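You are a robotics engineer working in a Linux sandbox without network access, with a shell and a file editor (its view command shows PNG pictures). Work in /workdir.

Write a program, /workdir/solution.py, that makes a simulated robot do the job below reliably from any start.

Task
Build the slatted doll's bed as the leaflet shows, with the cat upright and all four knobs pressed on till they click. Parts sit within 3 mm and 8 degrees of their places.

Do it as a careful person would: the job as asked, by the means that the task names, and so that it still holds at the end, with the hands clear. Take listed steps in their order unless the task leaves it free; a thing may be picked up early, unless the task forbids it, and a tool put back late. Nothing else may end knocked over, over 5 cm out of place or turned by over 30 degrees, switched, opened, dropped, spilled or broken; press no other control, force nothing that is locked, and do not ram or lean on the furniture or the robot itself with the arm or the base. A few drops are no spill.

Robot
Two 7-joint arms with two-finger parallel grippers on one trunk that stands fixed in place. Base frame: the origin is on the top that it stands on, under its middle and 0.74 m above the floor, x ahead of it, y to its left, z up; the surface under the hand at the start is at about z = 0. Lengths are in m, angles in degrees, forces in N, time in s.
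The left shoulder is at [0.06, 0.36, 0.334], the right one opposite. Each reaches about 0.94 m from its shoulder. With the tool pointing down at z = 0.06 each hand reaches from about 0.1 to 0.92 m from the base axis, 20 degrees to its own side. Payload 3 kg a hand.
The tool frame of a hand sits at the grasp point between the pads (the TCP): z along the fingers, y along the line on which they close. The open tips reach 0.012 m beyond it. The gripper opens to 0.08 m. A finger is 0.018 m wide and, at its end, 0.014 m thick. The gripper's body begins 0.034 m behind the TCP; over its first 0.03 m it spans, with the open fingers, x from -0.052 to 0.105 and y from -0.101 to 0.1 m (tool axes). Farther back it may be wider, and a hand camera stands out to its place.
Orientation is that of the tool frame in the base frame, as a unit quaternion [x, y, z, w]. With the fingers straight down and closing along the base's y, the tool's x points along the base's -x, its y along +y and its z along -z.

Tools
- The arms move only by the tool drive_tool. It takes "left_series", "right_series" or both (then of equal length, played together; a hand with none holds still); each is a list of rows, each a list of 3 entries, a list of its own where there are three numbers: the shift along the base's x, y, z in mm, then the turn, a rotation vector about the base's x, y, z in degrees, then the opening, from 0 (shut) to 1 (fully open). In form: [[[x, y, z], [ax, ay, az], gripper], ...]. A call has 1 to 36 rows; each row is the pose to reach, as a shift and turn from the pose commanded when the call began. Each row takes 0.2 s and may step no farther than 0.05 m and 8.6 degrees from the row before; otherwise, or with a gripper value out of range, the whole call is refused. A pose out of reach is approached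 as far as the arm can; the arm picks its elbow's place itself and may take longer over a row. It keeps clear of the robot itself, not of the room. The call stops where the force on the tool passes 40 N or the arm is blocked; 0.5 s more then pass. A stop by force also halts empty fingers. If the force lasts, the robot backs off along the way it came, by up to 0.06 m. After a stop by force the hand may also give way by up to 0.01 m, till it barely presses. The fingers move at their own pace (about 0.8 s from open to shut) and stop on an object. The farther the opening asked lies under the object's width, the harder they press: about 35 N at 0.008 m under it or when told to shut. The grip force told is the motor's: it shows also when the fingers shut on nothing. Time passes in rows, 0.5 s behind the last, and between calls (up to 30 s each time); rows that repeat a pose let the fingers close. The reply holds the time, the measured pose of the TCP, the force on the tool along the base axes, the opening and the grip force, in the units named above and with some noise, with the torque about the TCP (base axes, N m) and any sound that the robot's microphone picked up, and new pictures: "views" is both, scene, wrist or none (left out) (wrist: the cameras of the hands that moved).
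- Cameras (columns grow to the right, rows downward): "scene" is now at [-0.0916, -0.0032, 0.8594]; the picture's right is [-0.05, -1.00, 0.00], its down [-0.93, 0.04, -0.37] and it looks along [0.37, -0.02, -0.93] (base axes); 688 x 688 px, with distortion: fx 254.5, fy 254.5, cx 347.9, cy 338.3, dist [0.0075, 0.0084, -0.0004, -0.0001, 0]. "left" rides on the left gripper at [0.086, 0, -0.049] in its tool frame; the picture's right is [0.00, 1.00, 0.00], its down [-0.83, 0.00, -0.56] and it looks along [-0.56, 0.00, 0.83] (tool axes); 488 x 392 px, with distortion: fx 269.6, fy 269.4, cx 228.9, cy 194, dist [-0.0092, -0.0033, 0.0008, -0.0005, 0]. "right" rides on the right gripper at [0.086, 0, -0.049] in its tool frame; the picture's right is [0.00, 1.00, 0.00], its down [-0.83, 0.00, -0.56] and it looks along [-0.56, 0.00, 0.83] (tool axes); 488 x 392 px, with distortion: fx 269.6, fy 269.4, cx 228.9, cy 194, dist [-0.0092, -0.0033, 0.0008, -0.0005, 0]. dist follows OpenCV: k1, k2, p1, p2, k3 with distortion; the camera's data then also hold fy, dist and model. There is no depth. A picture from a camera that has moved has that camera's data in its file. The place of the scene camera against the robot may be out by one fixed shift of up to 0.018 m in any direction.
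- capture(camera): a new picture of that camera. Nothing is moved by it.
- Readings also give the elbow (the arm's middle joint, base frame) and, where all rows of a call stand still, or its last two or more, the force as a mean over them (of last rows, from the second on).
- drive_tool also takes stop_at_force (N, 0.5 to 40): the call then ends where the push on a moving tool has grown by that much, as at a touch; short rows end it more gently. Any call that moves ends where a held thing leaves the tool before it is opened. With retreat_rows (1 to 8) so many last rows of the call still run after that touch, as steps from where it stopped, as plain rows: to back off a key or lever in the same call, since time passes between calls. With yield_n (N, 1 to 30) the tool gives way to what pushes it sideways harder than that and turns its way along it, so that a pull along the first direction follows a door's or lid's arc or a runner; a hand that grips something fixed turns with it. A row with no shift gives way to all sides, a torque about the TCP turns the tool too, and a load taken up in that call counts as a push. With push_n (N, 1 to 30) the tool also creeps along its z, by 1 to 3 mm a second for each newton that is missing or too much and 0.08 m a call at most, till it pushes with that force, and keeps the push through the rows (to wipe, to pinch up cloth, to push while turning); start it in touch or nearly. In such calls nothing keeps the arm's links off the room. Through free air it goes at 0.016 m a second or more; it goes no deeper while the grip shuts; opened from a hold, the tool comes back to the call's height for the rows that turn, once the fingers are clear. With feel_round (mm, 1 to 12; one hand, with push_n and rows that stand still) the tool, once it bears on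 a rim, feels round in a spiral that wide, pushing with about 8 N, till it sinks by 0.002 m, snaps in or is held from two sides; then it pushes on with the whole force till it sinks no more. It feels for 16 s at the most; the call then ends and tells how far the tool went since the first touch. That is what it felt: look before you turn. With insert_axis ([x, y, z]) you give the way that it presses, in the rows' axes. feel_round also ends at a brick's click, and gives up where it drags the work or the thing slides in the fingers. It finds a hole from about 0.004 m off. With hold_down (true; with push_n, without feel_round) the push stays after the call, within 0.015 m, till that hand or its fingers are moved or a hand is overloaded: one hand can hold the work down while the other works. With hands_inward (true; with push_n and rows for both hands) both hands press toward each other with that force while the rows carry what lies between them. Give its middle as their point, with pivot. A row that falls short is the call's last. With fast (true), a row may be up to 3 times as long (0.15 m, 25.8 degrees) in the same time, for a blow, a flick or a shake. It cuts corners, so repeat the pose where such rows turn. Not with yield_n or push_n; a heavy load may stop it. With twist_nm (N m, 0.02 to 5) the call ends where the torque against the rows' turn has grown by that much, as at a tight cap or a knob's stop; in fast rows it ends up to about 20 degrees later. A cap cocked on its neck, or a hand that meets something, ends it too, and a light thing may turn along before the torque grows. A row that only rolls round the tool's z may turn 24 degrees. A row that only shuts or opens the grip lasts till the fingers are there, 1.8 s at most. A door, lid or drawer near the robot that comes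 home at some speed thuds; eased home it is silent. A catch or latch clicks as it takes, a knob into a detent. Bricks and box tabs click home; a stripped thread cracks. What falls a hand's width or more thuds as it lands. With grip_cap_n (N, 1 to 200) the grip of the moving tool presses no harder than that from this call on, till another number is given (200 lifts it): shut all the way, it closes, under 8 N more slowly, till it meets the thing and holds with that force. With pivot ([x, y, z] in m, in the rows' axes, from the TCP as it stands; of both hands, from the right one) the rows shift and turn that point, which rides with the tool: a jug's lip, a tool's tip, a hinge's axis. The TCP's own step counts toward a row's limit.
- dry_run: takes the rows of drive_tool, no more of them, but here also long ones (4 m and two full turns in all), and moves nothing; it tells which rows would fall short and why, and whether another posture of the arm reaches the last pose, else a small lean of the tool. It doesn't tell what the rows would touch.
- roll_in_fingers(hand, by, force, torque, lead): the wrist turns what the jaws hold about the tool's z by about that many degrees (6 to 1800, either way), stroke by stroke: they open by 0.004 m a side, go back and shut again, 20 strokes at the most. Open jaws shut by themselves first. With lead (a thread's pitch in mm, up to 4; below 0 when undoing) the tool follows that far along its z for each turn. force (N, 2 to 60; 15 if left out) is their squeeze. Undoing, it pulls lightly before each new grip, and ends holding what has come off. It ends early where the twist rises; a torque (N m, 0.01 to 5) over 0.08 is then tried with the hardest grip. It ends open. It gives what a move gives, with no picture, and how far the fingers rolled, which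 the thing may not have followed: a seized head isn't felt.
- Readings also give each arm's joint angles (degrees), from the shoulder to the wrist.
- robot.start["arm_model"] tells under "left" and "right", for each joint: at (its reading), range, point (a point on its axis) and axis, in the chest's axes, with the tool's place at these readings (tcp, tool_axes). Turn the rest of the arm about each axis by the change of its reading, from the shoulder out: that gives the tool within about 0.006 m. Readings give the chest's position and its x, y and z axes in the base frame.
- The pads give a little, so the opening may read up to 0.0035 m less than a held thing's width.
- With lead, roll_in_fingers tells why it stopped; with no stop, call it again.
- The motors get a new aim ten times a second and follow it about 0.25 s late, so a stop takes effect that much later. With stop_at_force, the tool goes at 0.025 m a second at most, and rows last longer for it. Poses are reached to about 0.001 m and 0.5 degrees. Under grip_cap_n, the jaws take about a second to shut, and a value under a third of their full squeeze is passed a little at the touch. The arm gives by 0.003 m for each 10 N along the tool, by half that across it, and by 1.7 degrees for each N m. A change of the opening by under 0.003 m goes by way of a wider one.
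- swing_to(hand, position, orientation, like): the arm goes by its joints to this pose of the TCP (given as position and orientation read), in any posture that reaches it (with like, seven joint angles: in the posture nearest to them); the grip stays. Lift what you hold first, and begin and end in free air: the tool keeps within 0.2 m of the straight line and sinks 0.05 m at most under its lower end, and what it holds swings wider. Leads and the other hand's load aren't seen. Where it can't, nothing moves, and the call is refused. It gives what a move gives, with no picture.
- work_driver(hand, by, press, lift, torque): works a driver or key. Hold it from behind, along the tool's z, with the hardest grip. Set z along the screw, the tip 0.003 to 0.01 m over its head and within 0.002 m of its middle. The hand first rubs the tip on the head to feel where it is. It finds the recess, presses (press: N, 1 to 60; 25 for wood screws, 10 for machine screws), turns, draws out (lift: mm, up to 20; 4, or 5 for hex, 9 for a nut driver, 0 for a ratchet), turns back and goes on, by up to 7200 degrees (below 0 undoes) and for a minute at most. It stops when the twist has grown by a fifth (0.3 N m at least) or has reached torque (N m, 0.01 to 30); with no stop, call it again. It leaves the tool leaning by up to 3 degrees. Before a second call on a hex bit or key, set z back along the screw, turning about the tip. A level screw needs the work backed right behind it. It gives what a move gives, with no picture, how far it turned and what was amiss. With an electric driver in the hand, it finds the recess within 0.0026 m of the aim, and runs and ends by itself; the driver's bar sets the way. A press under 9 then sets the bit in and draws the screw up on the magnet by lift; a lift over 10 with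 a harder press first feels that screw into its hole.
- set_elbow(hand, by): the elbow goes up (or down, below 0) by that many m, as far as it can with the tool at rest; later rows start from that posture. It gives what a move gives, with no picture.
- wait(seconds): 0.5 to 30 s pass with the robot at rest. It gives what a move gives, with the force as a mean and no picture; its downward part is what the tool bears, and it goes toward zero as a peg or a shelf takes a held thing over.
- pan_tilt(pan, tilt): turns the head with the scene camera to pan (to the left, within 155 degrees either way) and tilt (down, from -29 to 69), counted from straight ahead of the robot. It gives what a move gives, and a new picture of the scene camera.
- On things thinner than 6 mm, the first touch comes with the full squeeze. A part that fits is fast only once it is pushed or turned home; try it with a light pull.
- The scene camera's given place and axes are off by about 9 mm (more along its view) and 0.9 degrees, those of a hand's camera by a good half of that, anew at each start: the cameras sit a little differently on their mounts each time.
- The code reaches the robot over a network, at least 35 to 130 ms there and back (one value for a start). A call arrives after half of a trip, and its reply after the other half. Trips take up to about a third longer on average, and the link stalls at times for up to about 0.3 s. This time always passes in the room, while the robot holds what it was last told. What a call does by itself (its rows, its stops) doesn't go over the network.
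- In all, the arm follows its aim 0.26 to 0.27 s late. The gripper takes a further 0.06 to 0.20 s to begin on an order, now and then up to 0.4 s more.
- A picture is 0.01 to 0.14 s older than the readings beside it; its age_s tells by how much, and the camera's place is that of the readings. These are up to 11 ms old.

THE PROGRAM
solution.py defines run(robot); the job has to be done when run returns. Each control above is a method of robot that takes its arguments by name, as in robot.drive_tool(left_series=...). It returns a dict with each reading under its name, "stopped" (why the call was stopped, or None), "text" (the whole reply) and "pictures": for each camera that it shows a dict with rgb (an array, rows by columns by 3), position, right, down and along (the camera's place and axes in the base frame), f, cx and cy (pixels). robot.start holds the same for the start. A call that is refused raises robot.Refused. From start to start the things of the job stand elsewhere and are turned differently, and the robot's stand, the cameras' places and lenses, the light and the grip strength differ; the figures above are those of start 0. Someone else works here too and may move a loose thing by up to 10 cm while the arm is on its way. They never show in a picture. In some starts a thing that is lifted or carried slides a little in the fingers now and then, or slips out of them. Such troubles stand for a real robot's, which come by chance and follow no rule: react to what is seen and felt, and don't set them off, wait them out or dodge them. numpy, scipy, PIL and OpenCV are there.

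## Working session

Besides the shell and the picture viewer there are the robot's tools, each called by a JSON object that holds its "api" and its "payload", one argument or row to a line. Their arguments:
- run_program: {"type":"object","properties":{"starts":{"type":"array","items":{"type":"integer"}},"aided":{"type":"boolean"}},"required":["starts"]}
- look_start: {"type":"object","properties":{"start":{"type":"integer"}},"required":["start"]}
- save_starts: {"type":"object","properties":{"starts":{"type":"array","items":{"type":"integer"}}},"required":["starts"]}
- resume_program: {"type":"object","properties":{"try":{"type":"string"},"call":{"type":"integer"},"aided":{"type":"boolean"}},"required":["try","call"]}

Start 0 reads:
t: 0.0
left_position: [0.4958, 0.2882, 0.3591]
left_orientation: [0.0, 1.0, 0.0, 0.0]
left_ft_force: [-0.5, -0.5, -0.3]
left_ft_torque: [0.0, -0.02, 0.0]
left_grip_width: 0.0798
left_finger_force: 0.1
left_joint angles: [4.9, -19.6, 4.1, 135.3, 1.5, 64.2, 8.1]
left_elbow: [0.0308, 0.3571, 0.6595]
right_position: [0.5433, -0.173, 0.2699]
right_orientation: [0.0, 1.0, 0.0, 0.0]
right_ft_force: [-0.7, -0.5, 0.2]
right_ft_torque: [0.0, -0.01, 0.0]
right_grip_width: 0.0797
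right_finger_force: 0.1
right_joint angles: [16.6, -0.8, 4.5, 129.2, 0.1, 51.6, 21.1]
right_elbow: [0.1335, -0.3308, 0.6503]
chest position: [-0.0, 0.0001, 0.3339]
chest axes: [[1.0, 0.0, 0.0], [0.0, 1.0, 0.0], [0.0, 0.0, 1.0]]
head pan, tilt: [-2.7, 68.0]
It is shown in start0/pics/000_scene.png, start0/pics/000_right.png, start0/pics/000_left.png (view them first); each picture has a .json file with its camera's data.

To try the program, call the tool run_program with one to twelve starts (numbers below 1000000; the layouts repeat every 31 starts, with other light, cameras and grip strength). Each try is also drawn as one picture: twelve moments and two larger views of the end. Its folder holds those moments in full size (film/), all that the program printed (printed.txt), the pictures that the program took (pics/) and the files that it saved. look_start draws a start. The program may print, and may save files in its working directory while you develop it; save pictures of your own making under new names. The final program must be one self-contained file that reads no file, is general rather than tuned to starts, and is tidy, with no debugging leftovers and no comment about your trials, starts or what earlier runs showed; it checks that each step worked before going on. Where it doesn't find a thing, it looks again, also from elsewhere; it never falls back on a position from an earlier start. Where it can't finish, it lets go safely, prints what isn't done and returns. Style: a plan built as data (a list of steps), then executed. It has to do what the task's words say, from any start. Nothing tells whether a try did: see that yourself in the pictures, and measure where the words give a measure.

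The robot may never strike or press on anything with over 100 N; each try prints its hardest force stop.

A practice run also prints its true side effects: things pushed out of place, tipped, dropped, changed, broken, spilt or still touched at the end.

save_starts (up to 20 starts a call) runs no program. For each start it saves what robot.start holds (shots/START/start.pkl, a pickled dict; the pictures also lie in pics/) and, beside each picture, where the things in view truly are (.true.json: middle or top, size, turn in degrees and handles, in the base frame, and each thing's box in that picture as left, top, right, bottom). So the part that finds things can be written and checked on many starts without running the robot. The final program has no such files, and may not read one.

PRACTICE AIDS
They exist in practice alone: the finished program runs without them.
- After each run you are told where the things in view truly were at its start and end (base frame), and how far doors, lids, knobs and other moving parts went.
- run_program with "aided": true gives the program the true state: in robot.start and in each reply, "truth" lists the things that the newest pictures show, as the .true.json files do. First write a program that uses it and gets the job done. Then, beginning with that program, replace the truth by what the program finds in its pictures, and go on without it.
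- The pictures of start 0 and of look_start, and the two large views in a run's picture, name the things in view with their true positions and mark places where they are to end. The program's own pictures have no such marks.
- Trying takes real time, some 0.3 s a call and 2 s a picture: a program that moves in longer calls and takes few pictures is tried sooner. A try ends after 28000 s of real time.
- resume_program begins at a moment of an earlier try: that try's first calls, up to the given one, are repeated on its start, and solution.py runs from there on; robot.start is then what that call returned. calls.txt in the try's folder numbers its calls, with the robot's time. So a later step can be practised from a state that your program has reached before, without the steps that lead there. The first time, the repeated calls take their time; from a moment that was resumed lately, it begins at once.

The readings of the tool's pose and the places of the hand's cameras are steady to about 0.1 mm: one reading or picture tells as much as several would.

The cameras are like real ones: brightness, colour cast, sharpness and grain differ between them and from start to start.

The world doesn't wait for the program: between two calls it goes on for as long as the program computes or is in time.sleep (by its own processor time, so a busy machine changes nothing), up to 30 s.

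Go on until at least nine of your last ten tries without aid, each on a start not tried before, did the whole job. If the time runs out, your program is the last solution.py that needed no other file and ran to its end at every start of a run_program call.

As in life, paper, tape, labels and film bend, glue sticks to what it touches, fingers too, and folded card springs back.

```bash
cd /workdir; ls -laR . | head -50; for f in start0/pics/*.json; do echo $f; cat $f; echo; done; nproc; free -g; python3 -c "import cv2, scipy, numpy; print(cv2.__version__, scipy.__version__, numpy.__version__)"
```

```text
.:
total 16
drwxr-xr-x  4 agent agent 4096 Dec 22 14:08 .
drwxr-xr-x 22 root  root  4096 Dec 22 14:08 ..
drwxr-xr-x  2 agent agent 4096 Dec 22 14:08 pics
drwxr-xr-x  3 agent agent 4096 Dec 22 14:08 start0

./pics:
total 8
drwxr-xr-x 2 agent agent 4096 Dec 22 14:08 .
drwxr-xr-x 4 agent agent 4096 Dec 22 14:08 ..

./start0:
total 12
drwxr-xr-x 3 agent agent 4096 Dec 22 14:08 .
drwxr-xr-x 4 agent agent 4096 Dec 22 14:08 ..
drwxr-xr-x 2 agent agent 4096 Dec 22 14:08 pics

./start0/pics:
total 1016
drwxr-xr-x 2 agent agent   4096 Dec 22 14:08 .
drwxr-xr-x 3 agent agent   4096 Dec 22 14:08 ..
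-rw-r--r-- 1 agent agent    276 Jan  1  1970 000_left.json
-rw-r--r-- 1 agent agent 227463 Jan  1  1970 000_left.png
-rw-r--r-- 1 agent agent    276 Jan  1  1970 000_right.json
-rw-r--r-- 1 agent agent 213162 Jan  1  1970 000_right.png
-rw-r--r-- 1 agent agent    280 Jan  1  1970 000_scene.json
-rw-r--r-- 1 agent agent 573261 Jan  1  1970 000_scene.png
start0/pics/000_left.json
{"position": [0.4104, 0.2883, 0.4075], "right": [-0.0004, 1.0, 0.0013], "down": [0.8269, -0.0004, 0.5623], "along": [0.5623, 0.0013, -0.8269], "f": 269.6, "cx": 228.9, "cy": 194.0, "fy": 269.4, "dist": [-0.0092, -0.0033, 0.0008, -0.0005, 0], "model": "radial", "age_s": 0.037}
start0/pics/000_right.json
{"position": [0.457, -0.1733, 0.3187], "right": [-0.0006, 1.0, 0.0014], "down": [0.8267, -0.0003, 0.5626], "along": [0.5626, 0.0014, -0.8267], "f": 269.6, "cx": 228.9, "cy": 194.0, "fy": 269.4, "dist": [-0.0092, -0.0033, 0.0008, -0.0005, 0], "model": "radial", "age_s": 0.022}
start0/pics/000_scene.json
{"position": [-0.0916, -0.0032, 0.8594], "right": [-0.0468, -0.9989, 0.0], "down": [-0.9261, 0.0434, -0.3748], "along": [0.3744, -0.0176, -0.9271], "f": 254.5, "cx": 347.9, "cy": 338.3, "fy": 254.5, "dist": [0.0075, 0.0084, -0.0004, -0.0001, 0], "model": "radial", "age_s": 0.052}
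2
               total        used        free      shared  buff/cache   available
Mem:               3           0           3           0           0           3
Swap:              0           0           0
4.12.0 1.16.1 2.3.5
```

View /workdir/start0/pics/000_scene.png

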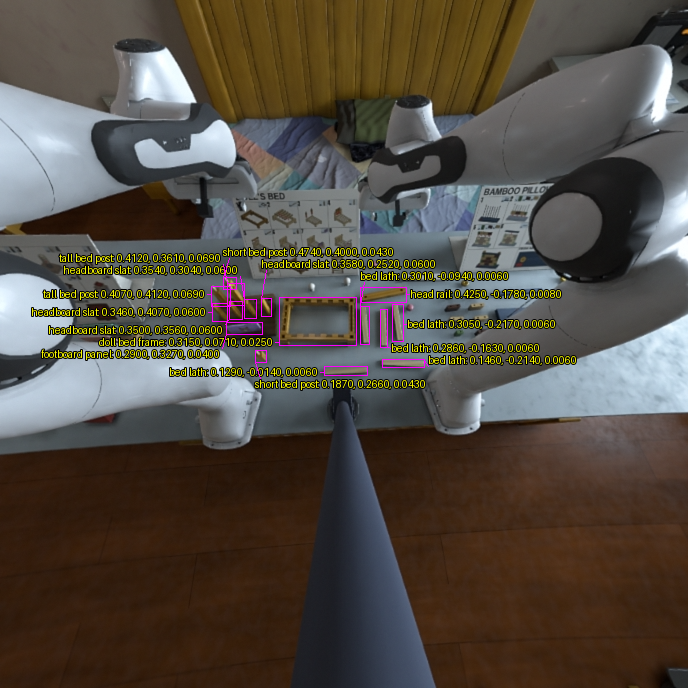

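View /workdir/start0/pics/000_right.png

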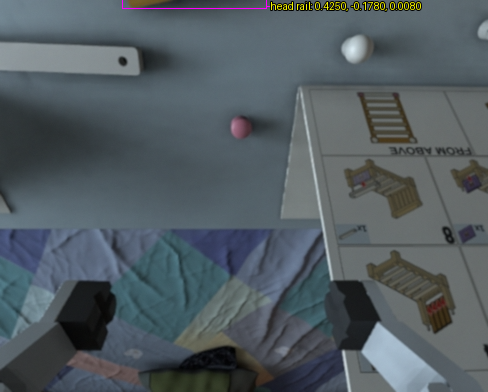

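View /workdir/start0/pics/000_left.png

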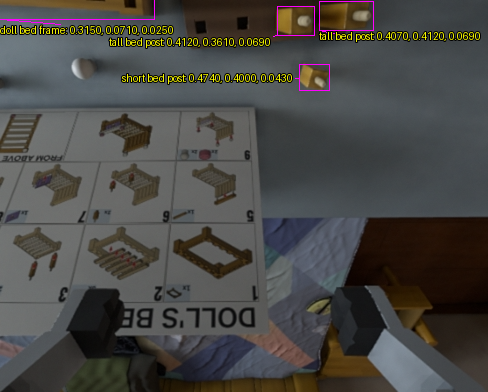

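{"api": "save_starts", "payload": {
  "starts": [0,1,2,3,4,5,6,7,8,9,10,11,12,13,14,15,16,17,18,19]
}}

```text
shots/0: start.pkl, pics/000_scene.true.json, pics/000_right.true.json, pics/000_left.true.json
shots/1: start.pkl, pics/000_scene.true.json, pics/000_right.true.json, pics/000_left.true.json
shots/2: start.pkl, pics/000_scene.true.json, pics/000_right.true.json, pics/000_left.true.json
shots/3: start.pkl, pics/000_scene.true.json, pics/000_right.true.json, pics/000_left.true.json
shots/4: start.pkl, pics/000_scene.true.json, pics/000_right.true.json, pics/000_left.true.json
shots/5: start.pkl, pics/000_scene.true.json, pics/000_right.true.json, pics/000_left.true.json
shots/6: start.pkl, pics/000_scene.true.json, pics/000_right.true.json, pics/000_left.true.json
shots/7: start.pkl, pics/000_scene.true.json, pics/000_right.true.json, pics/000_left.true.json
shots/8: start.pkl, pics/000_scene.true.json, pics/000_right.true.json, pics/000_left.true.json
shots/9: start.pkl, pics/000_scene.true.json, pics/000_right.true.json, pics/000_left.true.json
shots/10: start.pkl, pics/000_scene.true.json, pics/000_right.true.json, pics/000_left.true.json
shots/11: start.pkl, pics/000_scene.true.json, pics/000_right.true.json, pics/000_left.true.json
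shots/12: start.pkl, pics/000_scene.true.json, pics/000_right.true.json, pics/000_left.true.json
shots/13: start.pkl, pics/000_scene.true.json, pics/000_right.true.json, pics/000_left.true.json
shots/14: start.pkl, pics/000_scene.true.json, pics/000_right.true.json, pics/000_left.true.json
shots/15: start.pkl, pics/000_scene.true.json, pics/000_right.true.json, pics/000_left.true.json
shots/16: start.pkl, pics/000_scene.true.json, pics/000_right.true.json, pics/000_left.true.json
shots/17: start.pkl, pics/000_scene.true.json, pics/000_right.true.json, pics/000_left.true.json
shots/18: start.pkl, pics/000_scene.true.json, pics/000_right.true.json, pics/000_left.true.json
shots/19: start.pkl, pics/000_scene.true.json, pics/000_right.true.json, pics/000_left.true.json
```

{"api": "look_start", "payload": {
  "start": 1
}}

```text
t: 0.0
left_position: [0.6349, 0.183, 0.2905]
left_orientation: [0.0, 1.0, 0.0, 0.0]
left_ft_force: [-0.2, 1.0, 0.2]
left_ft_torque: [-0.01, 0.01, 0.03]
left_grip_width: 0.08
left_finger_force: 0.1
left_joint angles: [12.5, 11.3, 4.9, 110.2, -1.1, 58.5, 17.9]
left_elbow: [0.2004, 0.3236, 0.6289]
right_position: [0.555, -0.3417, 0.3405]
right_orientation: [0.0, 1.0, 0.0, 0.0]
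right_ft_force: [0.7, -0.1, 0.4]
right_ft_torque: [0.0, 0.0, 0.02]
right_grip_width: 0.08
right_finger_force: 0.0
right_joint angles: [2.0, -9.2, 0.1, 127.8, 0.0, 61.4, 2.1]
right_elbow: [0.0923, -0.3588, 0.661]
chest position: [-0.0001, -0.0001, 0.3341]
chest axes: [[1.0, 0.0, 0.0], [0.0, 1.0, 0.0], [0.0, 0.0, 1.0]]
head pan, tilt: [-7.4, 63.4]
pictures: runs/002_start1/pics/000_scene.png, runs/002_start1/pics/000_right.png, runs/002_start1/pics/000_left.png
```

```bash
cd /workdir; ls shots/0 shots/0/pics; python3 -c "
import json,pickle
for c in ['scene','left','right']:
    d=json.load(open(f'shots/0/pics/000_{c}.true.json'))
    print(c)
    if isinstance(d,dict):
        for k,v in d.items():
            if isinstance(v,list):
                print(k)
                for x in v: print('  ',x)
            else: print(k,v)
    else:
        for x in d: print('  ',x)
s=pickle.load(open('shots/0/start.pkl','rb'))
for k,v in s.items():
    if k=='pictures':
        for c,p in v.items(): print(c,{a:(b if a!='rgb' else b.shape) for a,b in p.items()})
    else: print(k,v)
"
```

```text
shots/0:
pics
start.pkl

shots/0/pics:
000_left.json
000_left.png
000_left.true.json
000_right.json
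000_right.png
000_right.true.json
000_scene.json
000_scene.png
000_scene.true.json
scene
time_s 0.0
things
   {'name': 'doll bed frame', 'centre': [0.315, 0.071, 0.025], 'size': [0.26, 0.17, 0.05], 'yaw': -93.0, 'tilt': 0, 'foot_top_z': [0.0, 0.05], 'box': [279, 297, 356, 345]}
   {'name': 'bed lath', 'centre': [0.301, -0.094, 0.006], 'size': [0.02, 0.147, 0.011], 'yaw': -90.0, 'tilt': 0, 'foot_top_z': [0.0, 0.011], 'box': [360, 306, 369, 344]}
   {'name': 'bed lath', 'centre': [0.286, -0.163, 0.006], 'size': [0.02, 0.147, 0.011], 'yaw': -95.0, 'tilt': 0, 'foot_top_z': [0.0, 0.011], 'box': [380, 309, 387, 347]}
   {'name': 'bed lath', 'centre': [0.305, -0.217, 0.006], 'size': [0.02, 0.147, 0.011], 'yaw': -90.0, 'tilt': 0, 'foot_top_z': [0.0, 0.011], 'box': [392, 304, 403, 341]}
   {'name': 'bed lath', 'centre': [0.129, -0.014, 0.006], 'size': [0.02, 0.147, 0.011], 'yaw': 0.0, 'tilt': 0, 'foot_top_z': [0.0, 0.011], 'box': [324, 366, 367, 375]}
   {'name': 'bed lath', 'centre': [0.146, -0.214, 0.006], 'size': [0.02, 0.147, 0.011], 'yaw': 174.0, 'tilt': 0, 'foot_top_z': [0.0, 0.011], 'box': [382, 359, 424, 367]}
   {'name': 'headboard slat', 'centre': [0.346, 0.407, 0.06], 'size': [0.008, 0.02, 0.107], 'yaw': -85.0, 'tilt': 0, 'foot_top_z': [0.006, 0.113], 'box': [212, 303, 227, 321]}
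   {'name': 'headboard slat', 'centre': [0.35, 0.356, 0.06], 'size': [0.008, 0.02, 0.107], 'yaw': -85.0, 'tilt': 0, 'foot_top_z': [0.006, 0.113], 'box': [229, 301, 242, 319]}
   {'name': 'headboard slat', 'centre': [0.354, 0.304, 0.06], 'size': [0.008, 0.02, 0.107], 'yaw': -85.0, 'tilt': 0, 'foot_top_z': [0.006, 0.113], 'box': [244, 299, 256, 318]}
   {'name': 'headboard slat', 'centre': [0.358, 0.252, 0.06], 'size': [0.008, 0.02, 0.107], 'yaw': -85.0, 'tilt': 0, 'foot_top_z': [0.006, 0.113], 'box': [261, 298, 271, 316]}
   {'name': 'footboard panel', 'centre': [0.29, 0.327, 0.04], 'size': [0.104, 0.006, 0.067], 'yaw': -85.0, 'tilt': 0, 'foot_top_z': [0.006, 0.073], 'box': [226, 322, 262, 334]}
   {'name': 'tall bed post', 'centre': [0.407, 0.412, 0.069], 'size': [0.022, 0.022, 0.126], 'yaw': -85.0, 'tilt': 0, 'foot_top_z': [0.006, 0.132], 'box': [211, 286, 230, 306]}
   {'name': 'tall bed post', 'centre': [0.412, 0.361, 0.069], 'size': [0.022, 0.022, 0.126], 'yaw': -85.0, 'tilt': 0, 'foot_top_z': [0.006, 0.132], 'box': [227, 283, 244, 305]}
   {'name': 'head rail', 'centre': [0.425, -0.178, 0.008], 'size': [0.026, 0.176, 0.016], 'yaw': -170.0, 'tilt': 0, 'foot_top_z': [0.0, 0.016], 'box': [360, 287, 406, 302]}
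   {'name': 'short bed post', 'centre': [0.474, 0.4, 0.043], 'size': [0.022, 0.022, 0.086], 'yaw': -10.0, 'tilt': 0, 'foot_top_z': [0.0, 0.086], 'box': [223, 277, 236, 289]}
   {'name': 'short bed post', 'centre': [0.187, 0.266, 0.043], 'size': [0.022, 0.022, 0.086], 'yaw': -83.0, 'tilt': 0, 'foot_top_z': [0.0, 0.086], 'box': [255, 350, 266, 362]}
left
time_s 0.0
things
   {'name': 'doll bed frame', 'centre': [0.315, 0.071, 0.025], 'size': [0.26, 0.17, 0.05], 'yaw': -93.0, 'tilt': 0, 'foot_top_z': [0.0, 0.05], 'box': [-33, -18, 154, 19]}
   {'name': 'bed lath', 'centre': [0.301, -0.094, 0.006], 'size': [0.02, 0.147, 0.011], 'yaw': -90.0, 'tilt': 0, 'foot_top_z': [0.0, 0.011]}
   {'name': 'bed lath', 'centre': [0.286, -0.163, 0.006], 'size': [0.02, 0.147, 0.011], 'yaw': -95.0, 'tilt': 0, 'foot_top_z': [0.0, 0.011]}
   {'name': 'bed lath', 'centre': [0.305, -0.217, 0.006], 'size': [0.02, 0.147, 0.011], 'yaw': -90.0, 'tilt': 0, 'foot_top_z': [0.0, 0.011]}
   {'name': 'bed lath', 'centre': [0.129, -0.014, 0.006], 'size': [0.02, 0.147, 0.011], 'yaw': 0.0, 'tilt': 0, 'foot_top_z': [0.0, 0.011]}
   {'name': 'bed lath', 'centre': [0.146, -0.214, 0.006], 'size': [0.02, 0.147, 0.011], 'yaw': 174.0, 'tilt': 0, 'foot_top_z': [0.0, 0.011]}
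   {'name': 'headboard slat', 'centre': [0.346, 0.407, 0.06], 'size': [0.008, 0.02, 0.107], 'yaw': -85.0, 'tilt': 0, 'foot_top_z': [0.006, 0.113]}
   {'name': 'headboard slat', 'centre': [0.35, 0.356, 0.06], 'size': [0.008, 0.02, 0.107], 'yaw': -85.0, 'tilt': 0, 'foot_top_z': [0.006, 0.113]}
   {'name': 'headboard slat', 'centre': [0.354, 0.304, 0.06], 'size': [0.008, 0.02, 0.107], 'yaw': -85.0, 'tilt': 0, 'foot_top_z': [0.006, 0.113]}
   {'name': 'headboard slat', 'centre': [0.358, 0.252, 0.06], 'size': [0.008, 0.02, 0.107], 'yaw': -85.0, 'tilt': 0, 'foot_top_z': [0.006, 0.113]}
   {'name': 'footboard panel', 'centre': [0.29, 0.327, 0.04], 'size': [0.104, 0.006, 0.067], 'yaw': -85.0, 'tilt': 0, 'foot_top_z': [0.006, 0.073]}
   {'name': 'tall bed post', 'centre': [0.407, 0.412, 0.069], 'size': [0.022, 0.022, 0.126], 'yaw': -85.0, 'tilt': 0, 'foot_top_z': [0.006, 0.132], 'box': [319, 1, 373, 30]}
   {'name': 'tall bed post', 'centre': [0.412, 0.361, 0.069], 'size': [0.022, 0.022, 0.126], 'yaw': -85.0, 'tilt': 0, 'foot_top_z': [0.006, 0.132], 'box': [277, 6, 314, 35]}
   {'name': 'head rail', 'centre': [0.425, -0.178, 0.008], 'size': [0.026, 0.176, 0.016], 'yaw': -170.0, 'tilt': 0, 'foot_top_z': [0.0, 0.016]}
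   {'name': 'short bed post', 'centre': [0.474, 0.4, 0.043], 'size': [0.022, 0.022, 0.086], 'yaw': -10.0, 'tilt': 0, 'foot_top_z': [0.0, 0.086], 'box': [299, 64, 329, 90]}
   {'name': 'short bed post', 'centre': [0.187, 0.266, 0.043], 'size': [0.022, 0.022, 0.086], 'yaw': -83.0, 'tilt': 0, 'foot_top_z': [0.0, 0.086]}
right
time_s 0.0
things
   {'name': 'doll bed frame', 'centre': [0.315, 0.071, 0.025], 'size': [0.26, 0.17, 0.05], 'yaw': -93.0, 'tilt': 0, 'foot_top_z': [0.0, 0.05]}
   {'name': 'bed lath', 'centre': [0.301, -0.094, 0.006], 'size': [0.02, 0.147, 0.011], 'yaw': -90.0, 'tilt': 0, 'foot_top_z': [0.0, 0.011]}
   {'name': 'bed lath', 'centre': [0.286, -0.163, 0.006], 'size': [0.02, 0.147, 0.011], 'yaw': -95.0, 'tilt': 0, 'foot_top_z': [0.0, 0.011]}
   {'name': 'bed lath', 'centre': [0.305, -0.217, 0.006], 'size': [0.02, 0.147, 0.011], 'yaw': -90.0, 'tilt': 0, 'foot_top_z': [0.0, 0.011]}
   {'name': 'bed lath', 'centre': [0.129, -0.014, 0.006], 'size': [0.02, 0.147, 0.011], 'yaw': 0.0, 'tilt': 0, 'foot_top_z': [0.0, 0.011]}
   {'name': 'bed lath', 'centre': [0.146, -0.214, 0.006], 'size': [0.02, 0.147, 0.011], 'yaw': 174.0, 'tilt': 0, 'foot_top_z': [0.0, 0.011]}
   {'name': 'headboard slat', 'centre': [0.346, 0.407, 0.06], 'size': [0.008, 0.02, 0.107], 'yaw': -85.0, 'tilt': 0, 'foot_top_z': [0.006, 0.113]}
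   {'name': 'headboard slat', 'centre': [0.35, 0.356, 0.06], 'size': [0.008, 0.02, 0.107], 'yaw': -85.0, 'tilt': 0, 'foot_top_z': [0.006, 0.113]}
   {'name': 'headboard slat', 'centre': [0.354, 0.304, 0.06], 'size': [0.008, 0.02, 0.107], 'yaw': -85.0, 'tilt': 0, 'foot_top_z': [0.006, 0.113]}
   {'name': 'headboard slat', 'centre': [0.358, 0.252, 0.06], 'size': [0.008, 0.02, 0.107], 'yaw': -85.0, 'tilt': 0, 'foot_top_z': [0.006, 0.113]}
   {'name': 'footboard panel', 'centre': [0.29, 0.327, 0.04], 'size': [0.104, 0.006, 0.067], 'yaw': -85.0, 'tilt': 0, 'foot_top_z': [0.006, 0.073]}
   {'name': 'tall bed post', 'centre': [0.407, 0.412, 0.069], 'size': [0.022, 0.022, 0.126], 'yaw': -85.0, 'tilt': 0, 'foot_top_z': [0.006, 0.132]}
   {'name': 'tall bed post', 'centre': [0.412, 0.361, 0.069], 'size': [0.022, 0.022, 0.126], 'yaw': -85.0, 'tilt': 0, 'foot_top_z': [0.006, 0.132]}
   {'name': 'head rail', 'centre': [0.425, -0.178, 0.008], 'size': [0.026, 0.176, 0.016], 'yaw': -170.0, 'tilt': 0, 'foot_top_z': [0.0, 0.016], 'box': [122, -18, 266, 8]}
   {'name': 'short bed post', 'centre': [0.474, 0.4, 0.043], 'size': [0.022, 0.022, 0.086], 'yaw': -10.0, 'tilt': 0, 'foot_top_z': [0.0, 0.086]}
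   {'name': 'short bed post', 'centre': [0.187, 0.266, 0.043], 'size': [0.022, 0.022, 0.086], 'yaw': -83.0, 'tilt': 0, 'foot_top_z': [0.0, 0.086]}
stopped None
text t: 0.0
left_position: [0.4958, 0.2882, 0.3591]
left_orientation: [0.0, 1.0, 0.0, 0.0]
left_ft_force: [-0.5, -0.5, -0.3]
left_ft_torque: [0.0, -0.02, 0.0]
left_grip_width: 0.0798
left_finger_force: 0.1
left_joint angles: [4.9, -19.6, 4.1, 135.3, 1.5, 64.2, 8.1]
left_elbow: [0.0308, 0.3571, 0.6595]
right_position: [0.5433, -0.173, 0.2699]
right_orientation: [0.0, 1.0, 0.0, 0.0]
right_ft_force: [-0.7, -0.5, 0.2]
right_ft_torque: [0.0, -0.01, 0.0]
right_grip_width: 0.0797
right_finger_force: 0.1
right_joint angles: [16.6, -0.8, 4.5, 129.2, 0.1, 51.6, 21.1]
right_elbow: [0.1335, -0.3308, 0.6503]
chest position: [-0.0, 0.0001, 0.3339]
chest axes: [[1.0, 0.0, 0.0], [0.0, 1.0, 0.0], [0.0, 0.0, 1.0]]
head pan, tilt: [-2.7, 68.0]
t 0.0
left_position [0.4958, 0.2882, 0.3591]
left_orientation [0.0, 1.0, 0.0, 0.0]
left_ft_force [-0.5, -0.5, -0.3]
left_ft_torque [0.0, -0.02, 0.0]
left_grip_width 0.0798
left_finger_force 0.1
left_joint angles [4.9, -19.6, 4.1, 135.3, 1.5, 64.2, 8.1]
left_elbow [0.0308, 0.3571, 0.6595]
right_position [0.5433, -0.173, 0.2699]
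right_orientation [0.0, 1.0, 0.0, 0.0]
right_ft_force [-0.7, -0.5, 0.2]
right_ft_torque [0.0, -0.01, 0.0]
right_grip_width 0.0797
right_finger_force 0.1
right_joint angles [16.6, -0.8, 4.5, 129.2, 0.1, 51.6, 21.1]
right_elbow [0.1335, -0.3308, 0.6503]
chest position [-0.0, 0.0001, 0.3339]
chest axes [[1.0, 0.0, 0.0], [0.0, 1.0, 0.0], [0.0, 0.0, 1.0]]
head pan, tilt [-2.7, 68.0]
scene {'position': array([-0.0916, -0.0032,  0.8594]), 'right': array([-0.0468, -0.9989,  0.    ]), 'down': array([-0.9261,  0.0434, -0.3748]), 'along': array([ 0.3744, -0.0176, -0.9271]), 'f': 254.5, 'cx': 347.9, 'cy': 338.3, 'fy': 254.5, 'dist': array([ 0.0075,  0.0084, -0.0004, -0.0001,  0.    ]), 'model': 'radial', 'age_s': 0.052, 'rgb': (688, 688, 3)}
right {'position': array([ 0.457 , -0.1733,  0.3187]), 'right': array([-6.0e-04,  1.0e+00,  1.4e-03]), 'down': array([ 8.267e-01, -3.000e-04,  5.626e-01]), 'along': array([ 0.5626,  0.0014, -0.8267]), 'f': 269.6, 'cx': 228.9, 'cy': 194.0, 'fy': 269.4, 'dist': array([-0.0092, -0.0033,  0.0008, -0.0005,  0.    ]), 'model': 'radial', 'age_s': 0.022, 'rgb': (392, 488, 3)}
left {'position': array([0.4104, 0.2883, 0.4075]), 'right': array([-4.0e-04,  1.0e+00,  1.3e-03]), 'down': array([ 8.269e-01, -4.000e-04,  5.623e-01]), 'along': array([ 0.5623,  0.0013, -0.8269]), 'f': 269.6, 'cx': 228.9, 'cy': 194.0, 'fy': 269.4, 'dist': array([-0.0092, -0.0033,  0.0008, -0.0005,  0.    ]), 'model': 'radial', 'age_s': 0.037, 'rgb': (392, 488, 3)}
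arm_model {'left': {'at': [4.9, -19.56, 4.08, 135.35, 1.52, 64.18, 8.09], 'range': [[-164.0, 164.0], [-99.0, 99.0], [-164.0, 164.0], [6.0, 174.0], [-164.0, 164.0], [-33.0, 179.0], [-209.0, 119.0]], 'point': [[0.06, 0.36, 0.0], [0.06, 0.36, 0.0], [-0.0454, 0.369, 0.2978], [0.0314, 0.3566, 0.3254], [0.4088, 0.3007, 0.2323], [0.4088, 0.3007, 0.2323], [0.4959, 0.2883, 0.1253]], 'axis': [[0.0, 0.0, -1.0], [0.0855, 0.9963, 0.0], [0.3335, -0.0286, -0.9423], [0.1521, 0.9881, 0.0238], [-0.8911, 0.1267, 0.4357], [0.1407, 0.9901, 0.0], [0.0001, 0.0, 1.0]], 'slides': [False, False, False, False, False, False, False], 'tcp': [0.4959, 0.2883, 0.0253], 'tool_axes': [[-1.0, -0.0001, 0.0001], [-0.0001, 1.0, 0.0], [-0.0001, 0.0, -1.0]]}, 'right': {'at': [16.61, -0.78, 4.51, 129.23, 0.08, 51.55, 21.06], 'range': [[-164.0, 164.0], [-99.0, 99.0], [-164.0, 164.0], [6.0, 174.0], [-164.0, 164.0], [-33.0, 179.0], [-209.0, 119.0]], 'point': [[0.06, -0.36, 0.0], [0.06, -0.36, 0.0], [0.0559, -0.3612, 0.316], [0.1328, -0.3315, 0.3171], [0.4613, -0.2049, 0.143], [0.4613, -0.2049, 0.143], [0.5434, -0.1732, 0.036]], 'axis': [[0.0, 0.0, 1.0], [-0.2858, 0.9583, 0.0], [-0.0131, -0.0039, 0.9999], [-0.3603, 0.9328, -0.0011], [0.7308, 0.2815, -0.6218], [-0.3595, 0.9331, 0.0], [0.0, 0.0, -1.0]], 'slides': [False, False, False, False, False, False, False], 'tcp': [0.5434, -0.1732, -0.064], 'tool_axes': [[-1.0, -0.0001, 0.0], [-0.0001, 1.0, 0.0], [0.0, 0.0, -1.0]]}}
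```

View /workdir/runs/002_start1/pics/000_scene.png

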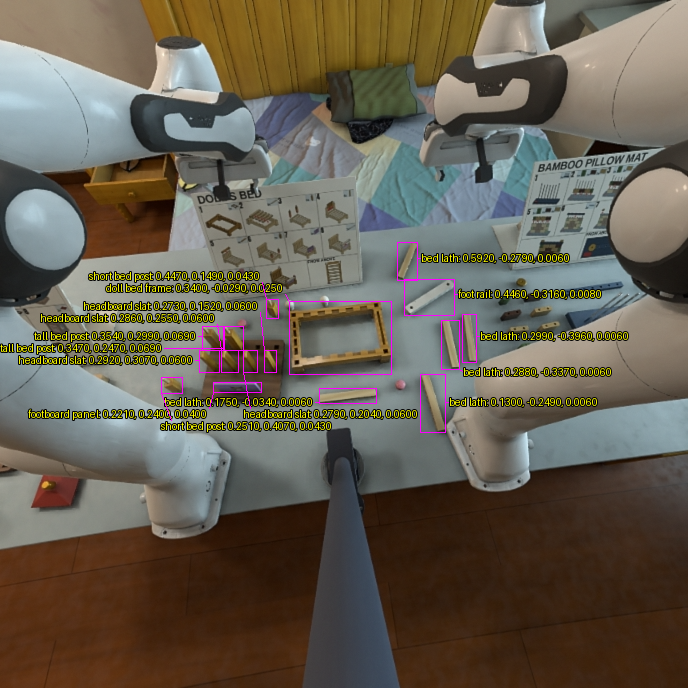

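```bash
cd /workdir; mkdir -p tmp; cat > tmp/ls.py <<'E'
import json,pickle,sys,collections
for s in range(20):
    th={}
    for c in ['scene','left','right']:
        d=json.load(open(f'shots/{s}/pics/000_{c}.true.json'))
        for x in d['things']:
            th[(x['name'],tuple(x['centre']))]=x
    st=pickle.load(open(f'shots/{s}/start.pkl','rb'))
    p=st['pictures']['scene']
    print(s,len(th),dict(collections.Counter(k[0] for k in th)))
    print('   ',p['position'],p['f'],p['rgb'].shape,st['head pan, tilt'],st['pictures']['left']['f'],st['pictures']['left']['rgb'].shape, st['left_position'], st['right_position'])
E
python3 tmp/ls.py
python3 - <<'E'
import cv2,numpy as np,pickle
ims=[]
for s in range(0,6):
    st=pickle.load(open(f'/workdir/shots/{s}/start.pkl','rb'))
    im=st['pictures']['scene']['rgb'][:,:,::-1]
    ims.append(cv2.resize(im,(688,688)))
cv2.imwrite('/workdir/tmp/a.png',np.vstack([np.hstack(ims[:3]),np.hstack(ims[3:])]))
E
```

```text
0 16 {'doll bed frame': 1, 'bed lath': 5, 'headboard slat': 4, 'footboard panel': 1, 'tall bed post': 2, 'head rail': 1, 'short bed post': 2}
    [-0.0916 -0.0032  0.8594] 254.5 (688, 688, 3) [-2.7, 68.0] 269.6 (392, 488, 3) [0.4958, 0.2882, 0.3591] [0.5433, -0.173, 0.2699]
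1 16 {'doll bed frame': 1, 'bed lath': 5, 'headboard slat': 4, 'footboard panel': 1, 'tall bed post': 2, 'short bed post': 2, 'foot rail': 1}
    [-0.0842 -0.0099  0.8652] 333.1 (688, 688, 3) [-7.4, 63.4] 269.6 (392, 488, 3) [0.6349, 0.183, 0.2905] [0.555, -0.3417, 0.3405]
2 16 {'doll bed frame': 1, 'bed lath': 5, 'headboard slat': 4, 'footboard panel': 1, 'tall bed post': 2, 'head rail': 1, 'short bed post': 2}
    [-0.0809 -0.0053  0.8675] 284.5 (688, 688, 3) [-3.9, 61.7] 269.6 (392, 488, 3) [0.5365, 0.1599, 0.27] [0.5352, -0.3793, 0.3541]
3 16 {'doll bed frame': 1, 'bed lath': 5, 'headboard slat': 4, 'footboard panel': 1, 'tall bed post': 2, 'head rail': 1, 'short bed post': 1, 'foot rail': 1}
    [-0.0887  0.022   0.8638] 349.7 (688, 688, 3) [17.1, 64.5] 269.6 (392, 488, 3) [0.4642, 0.4161, 0.3024] [0.5248, 0.024, 0.3174]
4 16 {'doll bed frame': 1, 'bed lath': 5, 'headboard slat': 4, 'footboard panel': 1, 'tall bed post': 2, 'head rail': 1, 'short bed post': 2}
    [-0.0863 -0.0088  0.8634] 345.7 (688, 688, 3) [-6.8, 64.7] 269.6 (392, 488, 3) [0.6287, 0.2183, 0.3401] [0.4836, -0.288, 0.3411]
5 16 {'doll bed frame': 1, 'bed lath': 5, 'headboard slat': 4, 'footboard panel': 1, 'tall bed post': 2, 'head rail': 1, 'short bed post': 2}
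    [-0.081  -0.005   0.8674] 270.0 (688, 688, 3) [-3.6, 61.8] 269.6 (392, 488, 3) [0.6536, 0.1982, 0.3293] [0.4825, -0.299, 0.3708]
6 16 {'doll bed frame': 1, 'bed lath': 5, 'headboard slat': 4, 'footboard panel': 1, 'tall bed post': 2, 'head rail': 1, 'short bed post': 2}
    [-0.089  -0.0191  0.863 ] 318.0 (688, 688, 3) [-15.0, 65.1] 269.6 (392, 488, 3) [0.5728, 0.0661, 0.307] [0.3852, -0.3665, 0.3327]
7 16 {'doll bed frame': 1, 'bed lath': 5, 'headboard slat': 4, 'footboard panel': 1, 'tall bed post': 2, 'head rail': 1, 'short bed post': 2}
    [-0.0796  0.01    0.869 ] 339.2 (688, 688, 3) [7.1, 60.6] 269.6 (392, 488, 3) [0.5563, 0.2862, 0.3059] [0.5613, -0.1556, 0.3679]
8 16 {'doll bed frame': 1, 'bed lath': 5, 'headboard slat': 4, 'tall bed post': 2, 'head rail': 1, 'short bed post': 1, 'foot rail': 1, 'ball knob': 1}
    [-0.0914  0.0218  0.8618] 329.6 (688, 688, 3) [17.6, 66.0] 269.6 (392, 488, 3) [0.5232, 0.4626, 0.3706] [0.5581, 0.0466, 0.3438]
9 16 {'doll bed frame': 1, 'bed lath': 5, 'headboard slat': 4, 'footboard panel': 1, 'tall bed post': 2, 'head rail': 1, 'short bed post': 2}
    [-0.0877  0.0086  0.8625] 359.3 (688, 688, 3) [6.7, 65.5] 269.6 (392, 488, 3) [0.5903, 0.3204, 0.2804] [0.6561, -0.2374, 0.3366]
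10 16 {'doll bed frame': 1, 'bed lath': 5, 'headboard slat': 4, 'footboard panel': 1, 'tall bed post': 2, 'head rail': 1, 'short bed post': 1, 'foot rail': 1}
    [-0.0902  0.0214  0.8626] 294.8 (688, 688, 3) [17.1, 65.4] 269.6 (392, 488, 3) [0.4795, 0.4418, 0.297] [0.5578, 0.0455, 0.3536]
11 16 {'doll bed frame': 1, 'bed lath': 5, 'headboard slat': 4, 'footboard panel': 1, 'tall bed post': 2, 'head rail': 1, 'short bed post': 2}
    [-0.0792  0.0139  0.8698] 279.7 (688, 688, 3) [9.8, 60.0] 269.6 (392, 488, 3) [0.5057, 0.2424, 0.3506] [0.5577, -0.1588, 0.282]
12 16 {'doll bed frame': 1, 'bed lath': 5, 'headboard slat': 4, 'footboard panel': 1, 'tall bed post': 2, 'head rail': 1, 'short bed post': 2}
    [-0.1007  0.0502  0.8662] 340.2 (688, 688, 3) [40.2, 62.7] 269.6 (392, 488, 3) [0.0689, 0.7799, 0.3276] [0.5746, 0.0863, 0.328]
13 16 {'doll bed frame': 1, 'bed lath': 5, 'headboard slat': 4, 'footboard panel': 1, 'tall bed post': 2, 'head rail': 1, 'short bed post': 2}
    [-0.0811 -0.014   0.8683] 343.4 (688, 688, 3) [-10.1, 61.1] 269.6 (392, 488, 3) [0.5166, 0.0842, 0.3584] [0.4855, -0.4164, 0.3332]
14 16 {'doll bed frame': 1, 'bed lath': 5, 'headboard slat': 4, 'footboard panel': 1, 'tall bed post': 2, 'head rail': 1, 'short bed post': 2}
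    [-0.0834 -0.0085  0.8657] 262.1 (688, 688, 3) [-6.3, 63.0] 269.6 (392, 488, 3) [0.5787, 0.1901, 0.2759] [0.521, -0.2256, 0.3436]
15 16 {'doll bed frame': 1, 'bed lath': 5, 'headboard slat': 4, 'footboard panel': 1, 'tall bed post': 2, 'head rail': 1, 'short bed post': 2}
    [-0.0935  0.0091  0.8585] 272.4 (688, 688, 3) [7.8, 68.8] 269.6 (392, 488, 3) [0.459, 0.3062, 0.3058] [0.563, -0.1311, 0.3071]
16 16 {'doll bed frame': 1, 'bed lath': 5, 'headboard slat': 4, 'footboard panel': 1, 'tall bed post': 2, 'head rail': 1, 'short bed post': 2}
    [-0.0821 -0.0059  0.8665] 333.0 (688, 688, 3) [-4.4, 62.4] 269.6 (392, 488, 3) [0.6132, 0.1852, 0.3566] [0.5769, -0.2778, 0.264]
17 16 {'doll bed frame': 1, 'bed lath': 5, 'headboard slat': 4, 'footboard panel': 1, 'tall bed post': 2, 'head rail': 1, 'short bed post': 2}
    [-0.0884  0.018   0.8632] 289.2 (688, 688, 3) [14.1, 64.9] 269.6 (392, 488, 3) [0.5137, 0.4329, 0.3262] [0.5573, -0.0532, 0.3137]
18 16 {'doll bed frame': 1, 'bed lath': 5, 'headboard slat': 4, 'footboard panel': 1, 'tall bed post': 2, 'head rail': 1, 'short bed post': 1, 'foot rail': 1}
    [-0.0862  0.0138  0.8642] 262.1 (688, 688, 3) [10.6, 64.2] 269.6 (392, 488, 3) [0.5123, 0.209, 0.3363] [0.5482, -0.1925, 0.2758]
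19 16 {'doll bed frame': 1, 'bed lath': 5, 'headboard slat': 4, 'footboard panel': 1, 'tall bed post': 2, 'head rail': 1, 'short bed post': 2}
    [-0.084   0.0024  0.8649] 298.1 (688, 688, 3) [1.8, 63.6] 269.6 (392, 488, 3) [0.6159, 0.2267, 0.2691] [0.4682, -0.2463, 0.3435]
```

View /workdir/tmp/a.png

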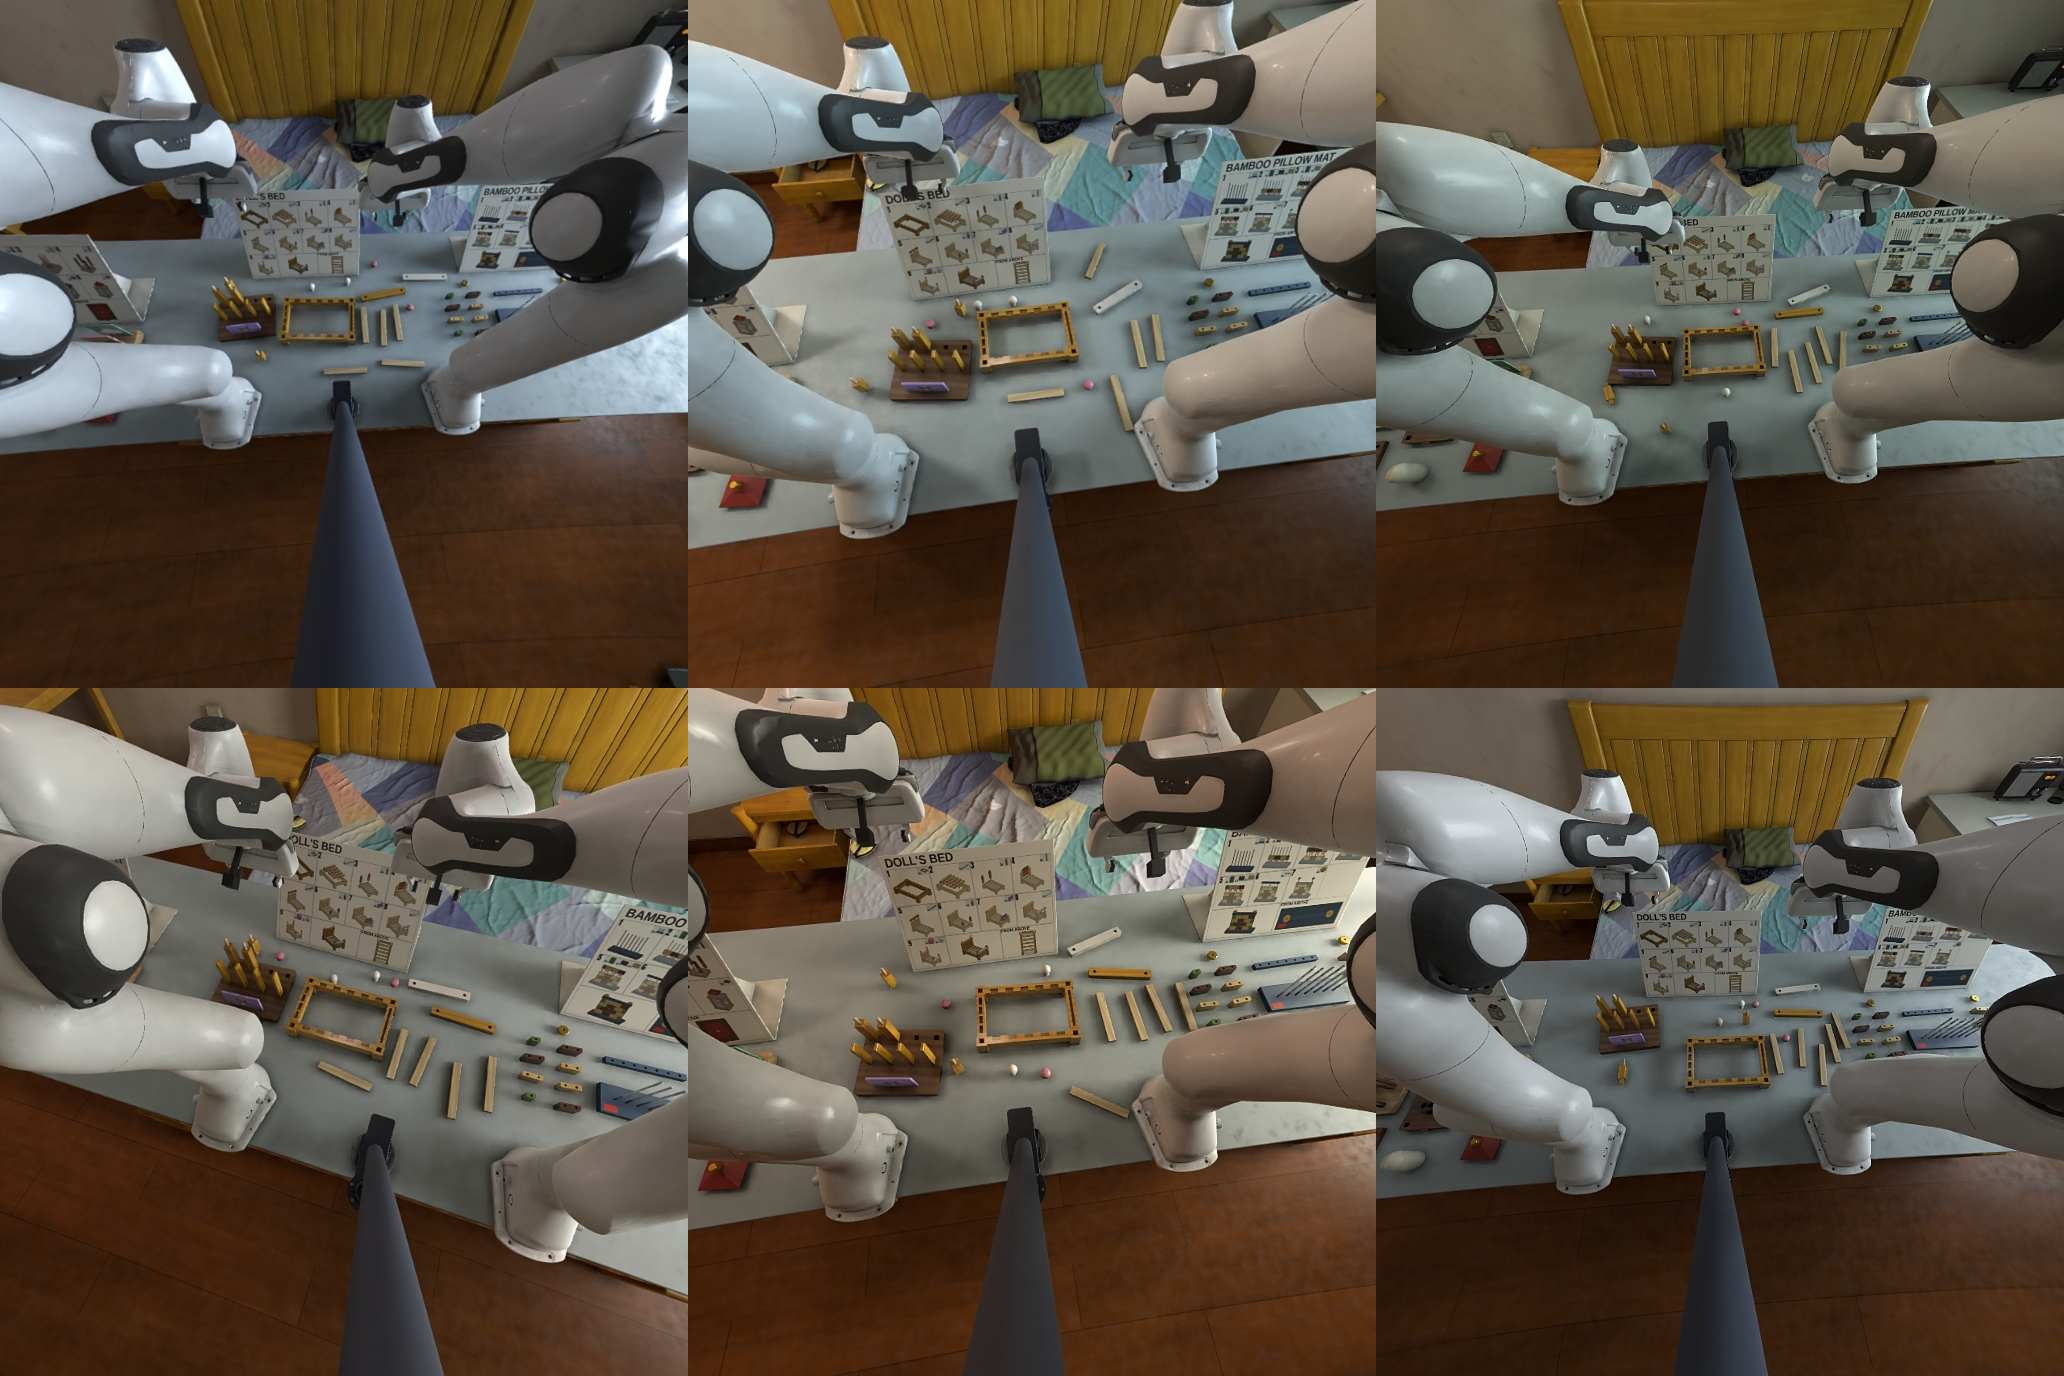

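{"api": "save_starts", "payload": {
  "starts": [20,21,22,23,24,25,26,27,28,29,30]
}}

```text
shots/20: start.pkl, pics/000_scene.true.json, pics/000_right.true.json, pics/000_left.true.json
shots/21: start.pkl, pics/000_scene.true.json, pics/000_right.true.json, pics/000_left.true.json
shots/22: start.pkl, pics/000_scene.true.json, pics/000_right.true.json, pics/000_left.true.json
shots/23: start.pkl, pics/000_scene.true.json, pics/000_right.true.json, pics/000_left.true.json
shots/24: start.pkl, pics/000_scene.true.json, pics/000_right.true.json, pics/000_left.true.json
shots/25: start.pkl, pics/000_scene.true.json, pics/000_right.true.json, pics/000_left.true.json
shots/26: start.pkl, pics/000_scene.true.json, pics/000_right.true.json, pics/000_left.true.json
shots/27: start.pkl, pics/000_scene.true.json, pics/000_right.true.json, pics/000_left.true.json
shots/28: start.pkl, pics/000_scene.true.json, pics/000_right.true.json, pics/000_left.true.json
shots/29: start.pkl, pics/000_scene.true.json, pics/000_right.true.json, pics/000_left.true.json
shots/30: start.pkl, pics/000_scene.true.json, pics/000_right.true.json, pics/000_left.true.json
```

```bash
cd /workdir; cat > tmp/ortho.py <<'E'
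import cv2,numpy as np,pickle,sys
def ortho(p,z=0.01,x0=0.0,x1=0.75,y0=-0.6,y1=0.65,res=0.002):
    xs=np.arange(x1,x0,-res); ys=np.arange(y1,y0,-res)
    X,Y=np.meshgrid(xs,ys,indexing='ij')
    P=np.stack([X,Y,np.full_like(X,z)],-1)-p['position']
    a=P@p['right']/(P@p['along']); b=P@p['down']/(P@p['along'])
    k1,k2,p1,p2,k3=p['dist']; r2=a*a+b*b; g=1+k1*r2+k2*r2*r2
    u=p['f']*(a*g+2*p1*a*b+p2*(r2+2*a*a))+p['cx']; v=p['fy']*(b*g+p1*(r2+2*b*b)+2*p2*a*b)+p['cy']
    return cv2.remap(p['rgb'],u.astype('f4'),v.astype('f4'),cv2.INTER_CUBIC)
if __name__=='__main__':
  for k,rng in enumerate([range(0,12),range(12,24),range(24,31)]):
    ims=[]
    for s in rng:
        st=pickle.load(open(f'/workdir/shots/{s}/start.pkl','rb'))
        im=ortho(st['pictures']['scene'])[:,:,::-1].copy()
        cv2.putText(im,str(s),(5,25),0,0.8,(0,0,255),2)
        ims.append(im)
    while len(ims)%3: ims.append(ims[0]*0)
    cv2.imwrite(f'/workdir/tmp/o{k}.png',np.vstack([np.hstack(ims[i:i+3]) for i in range(0,len(ims),3)]))
E
python3 tmp/ortho.py
```

```text
(no output)
```

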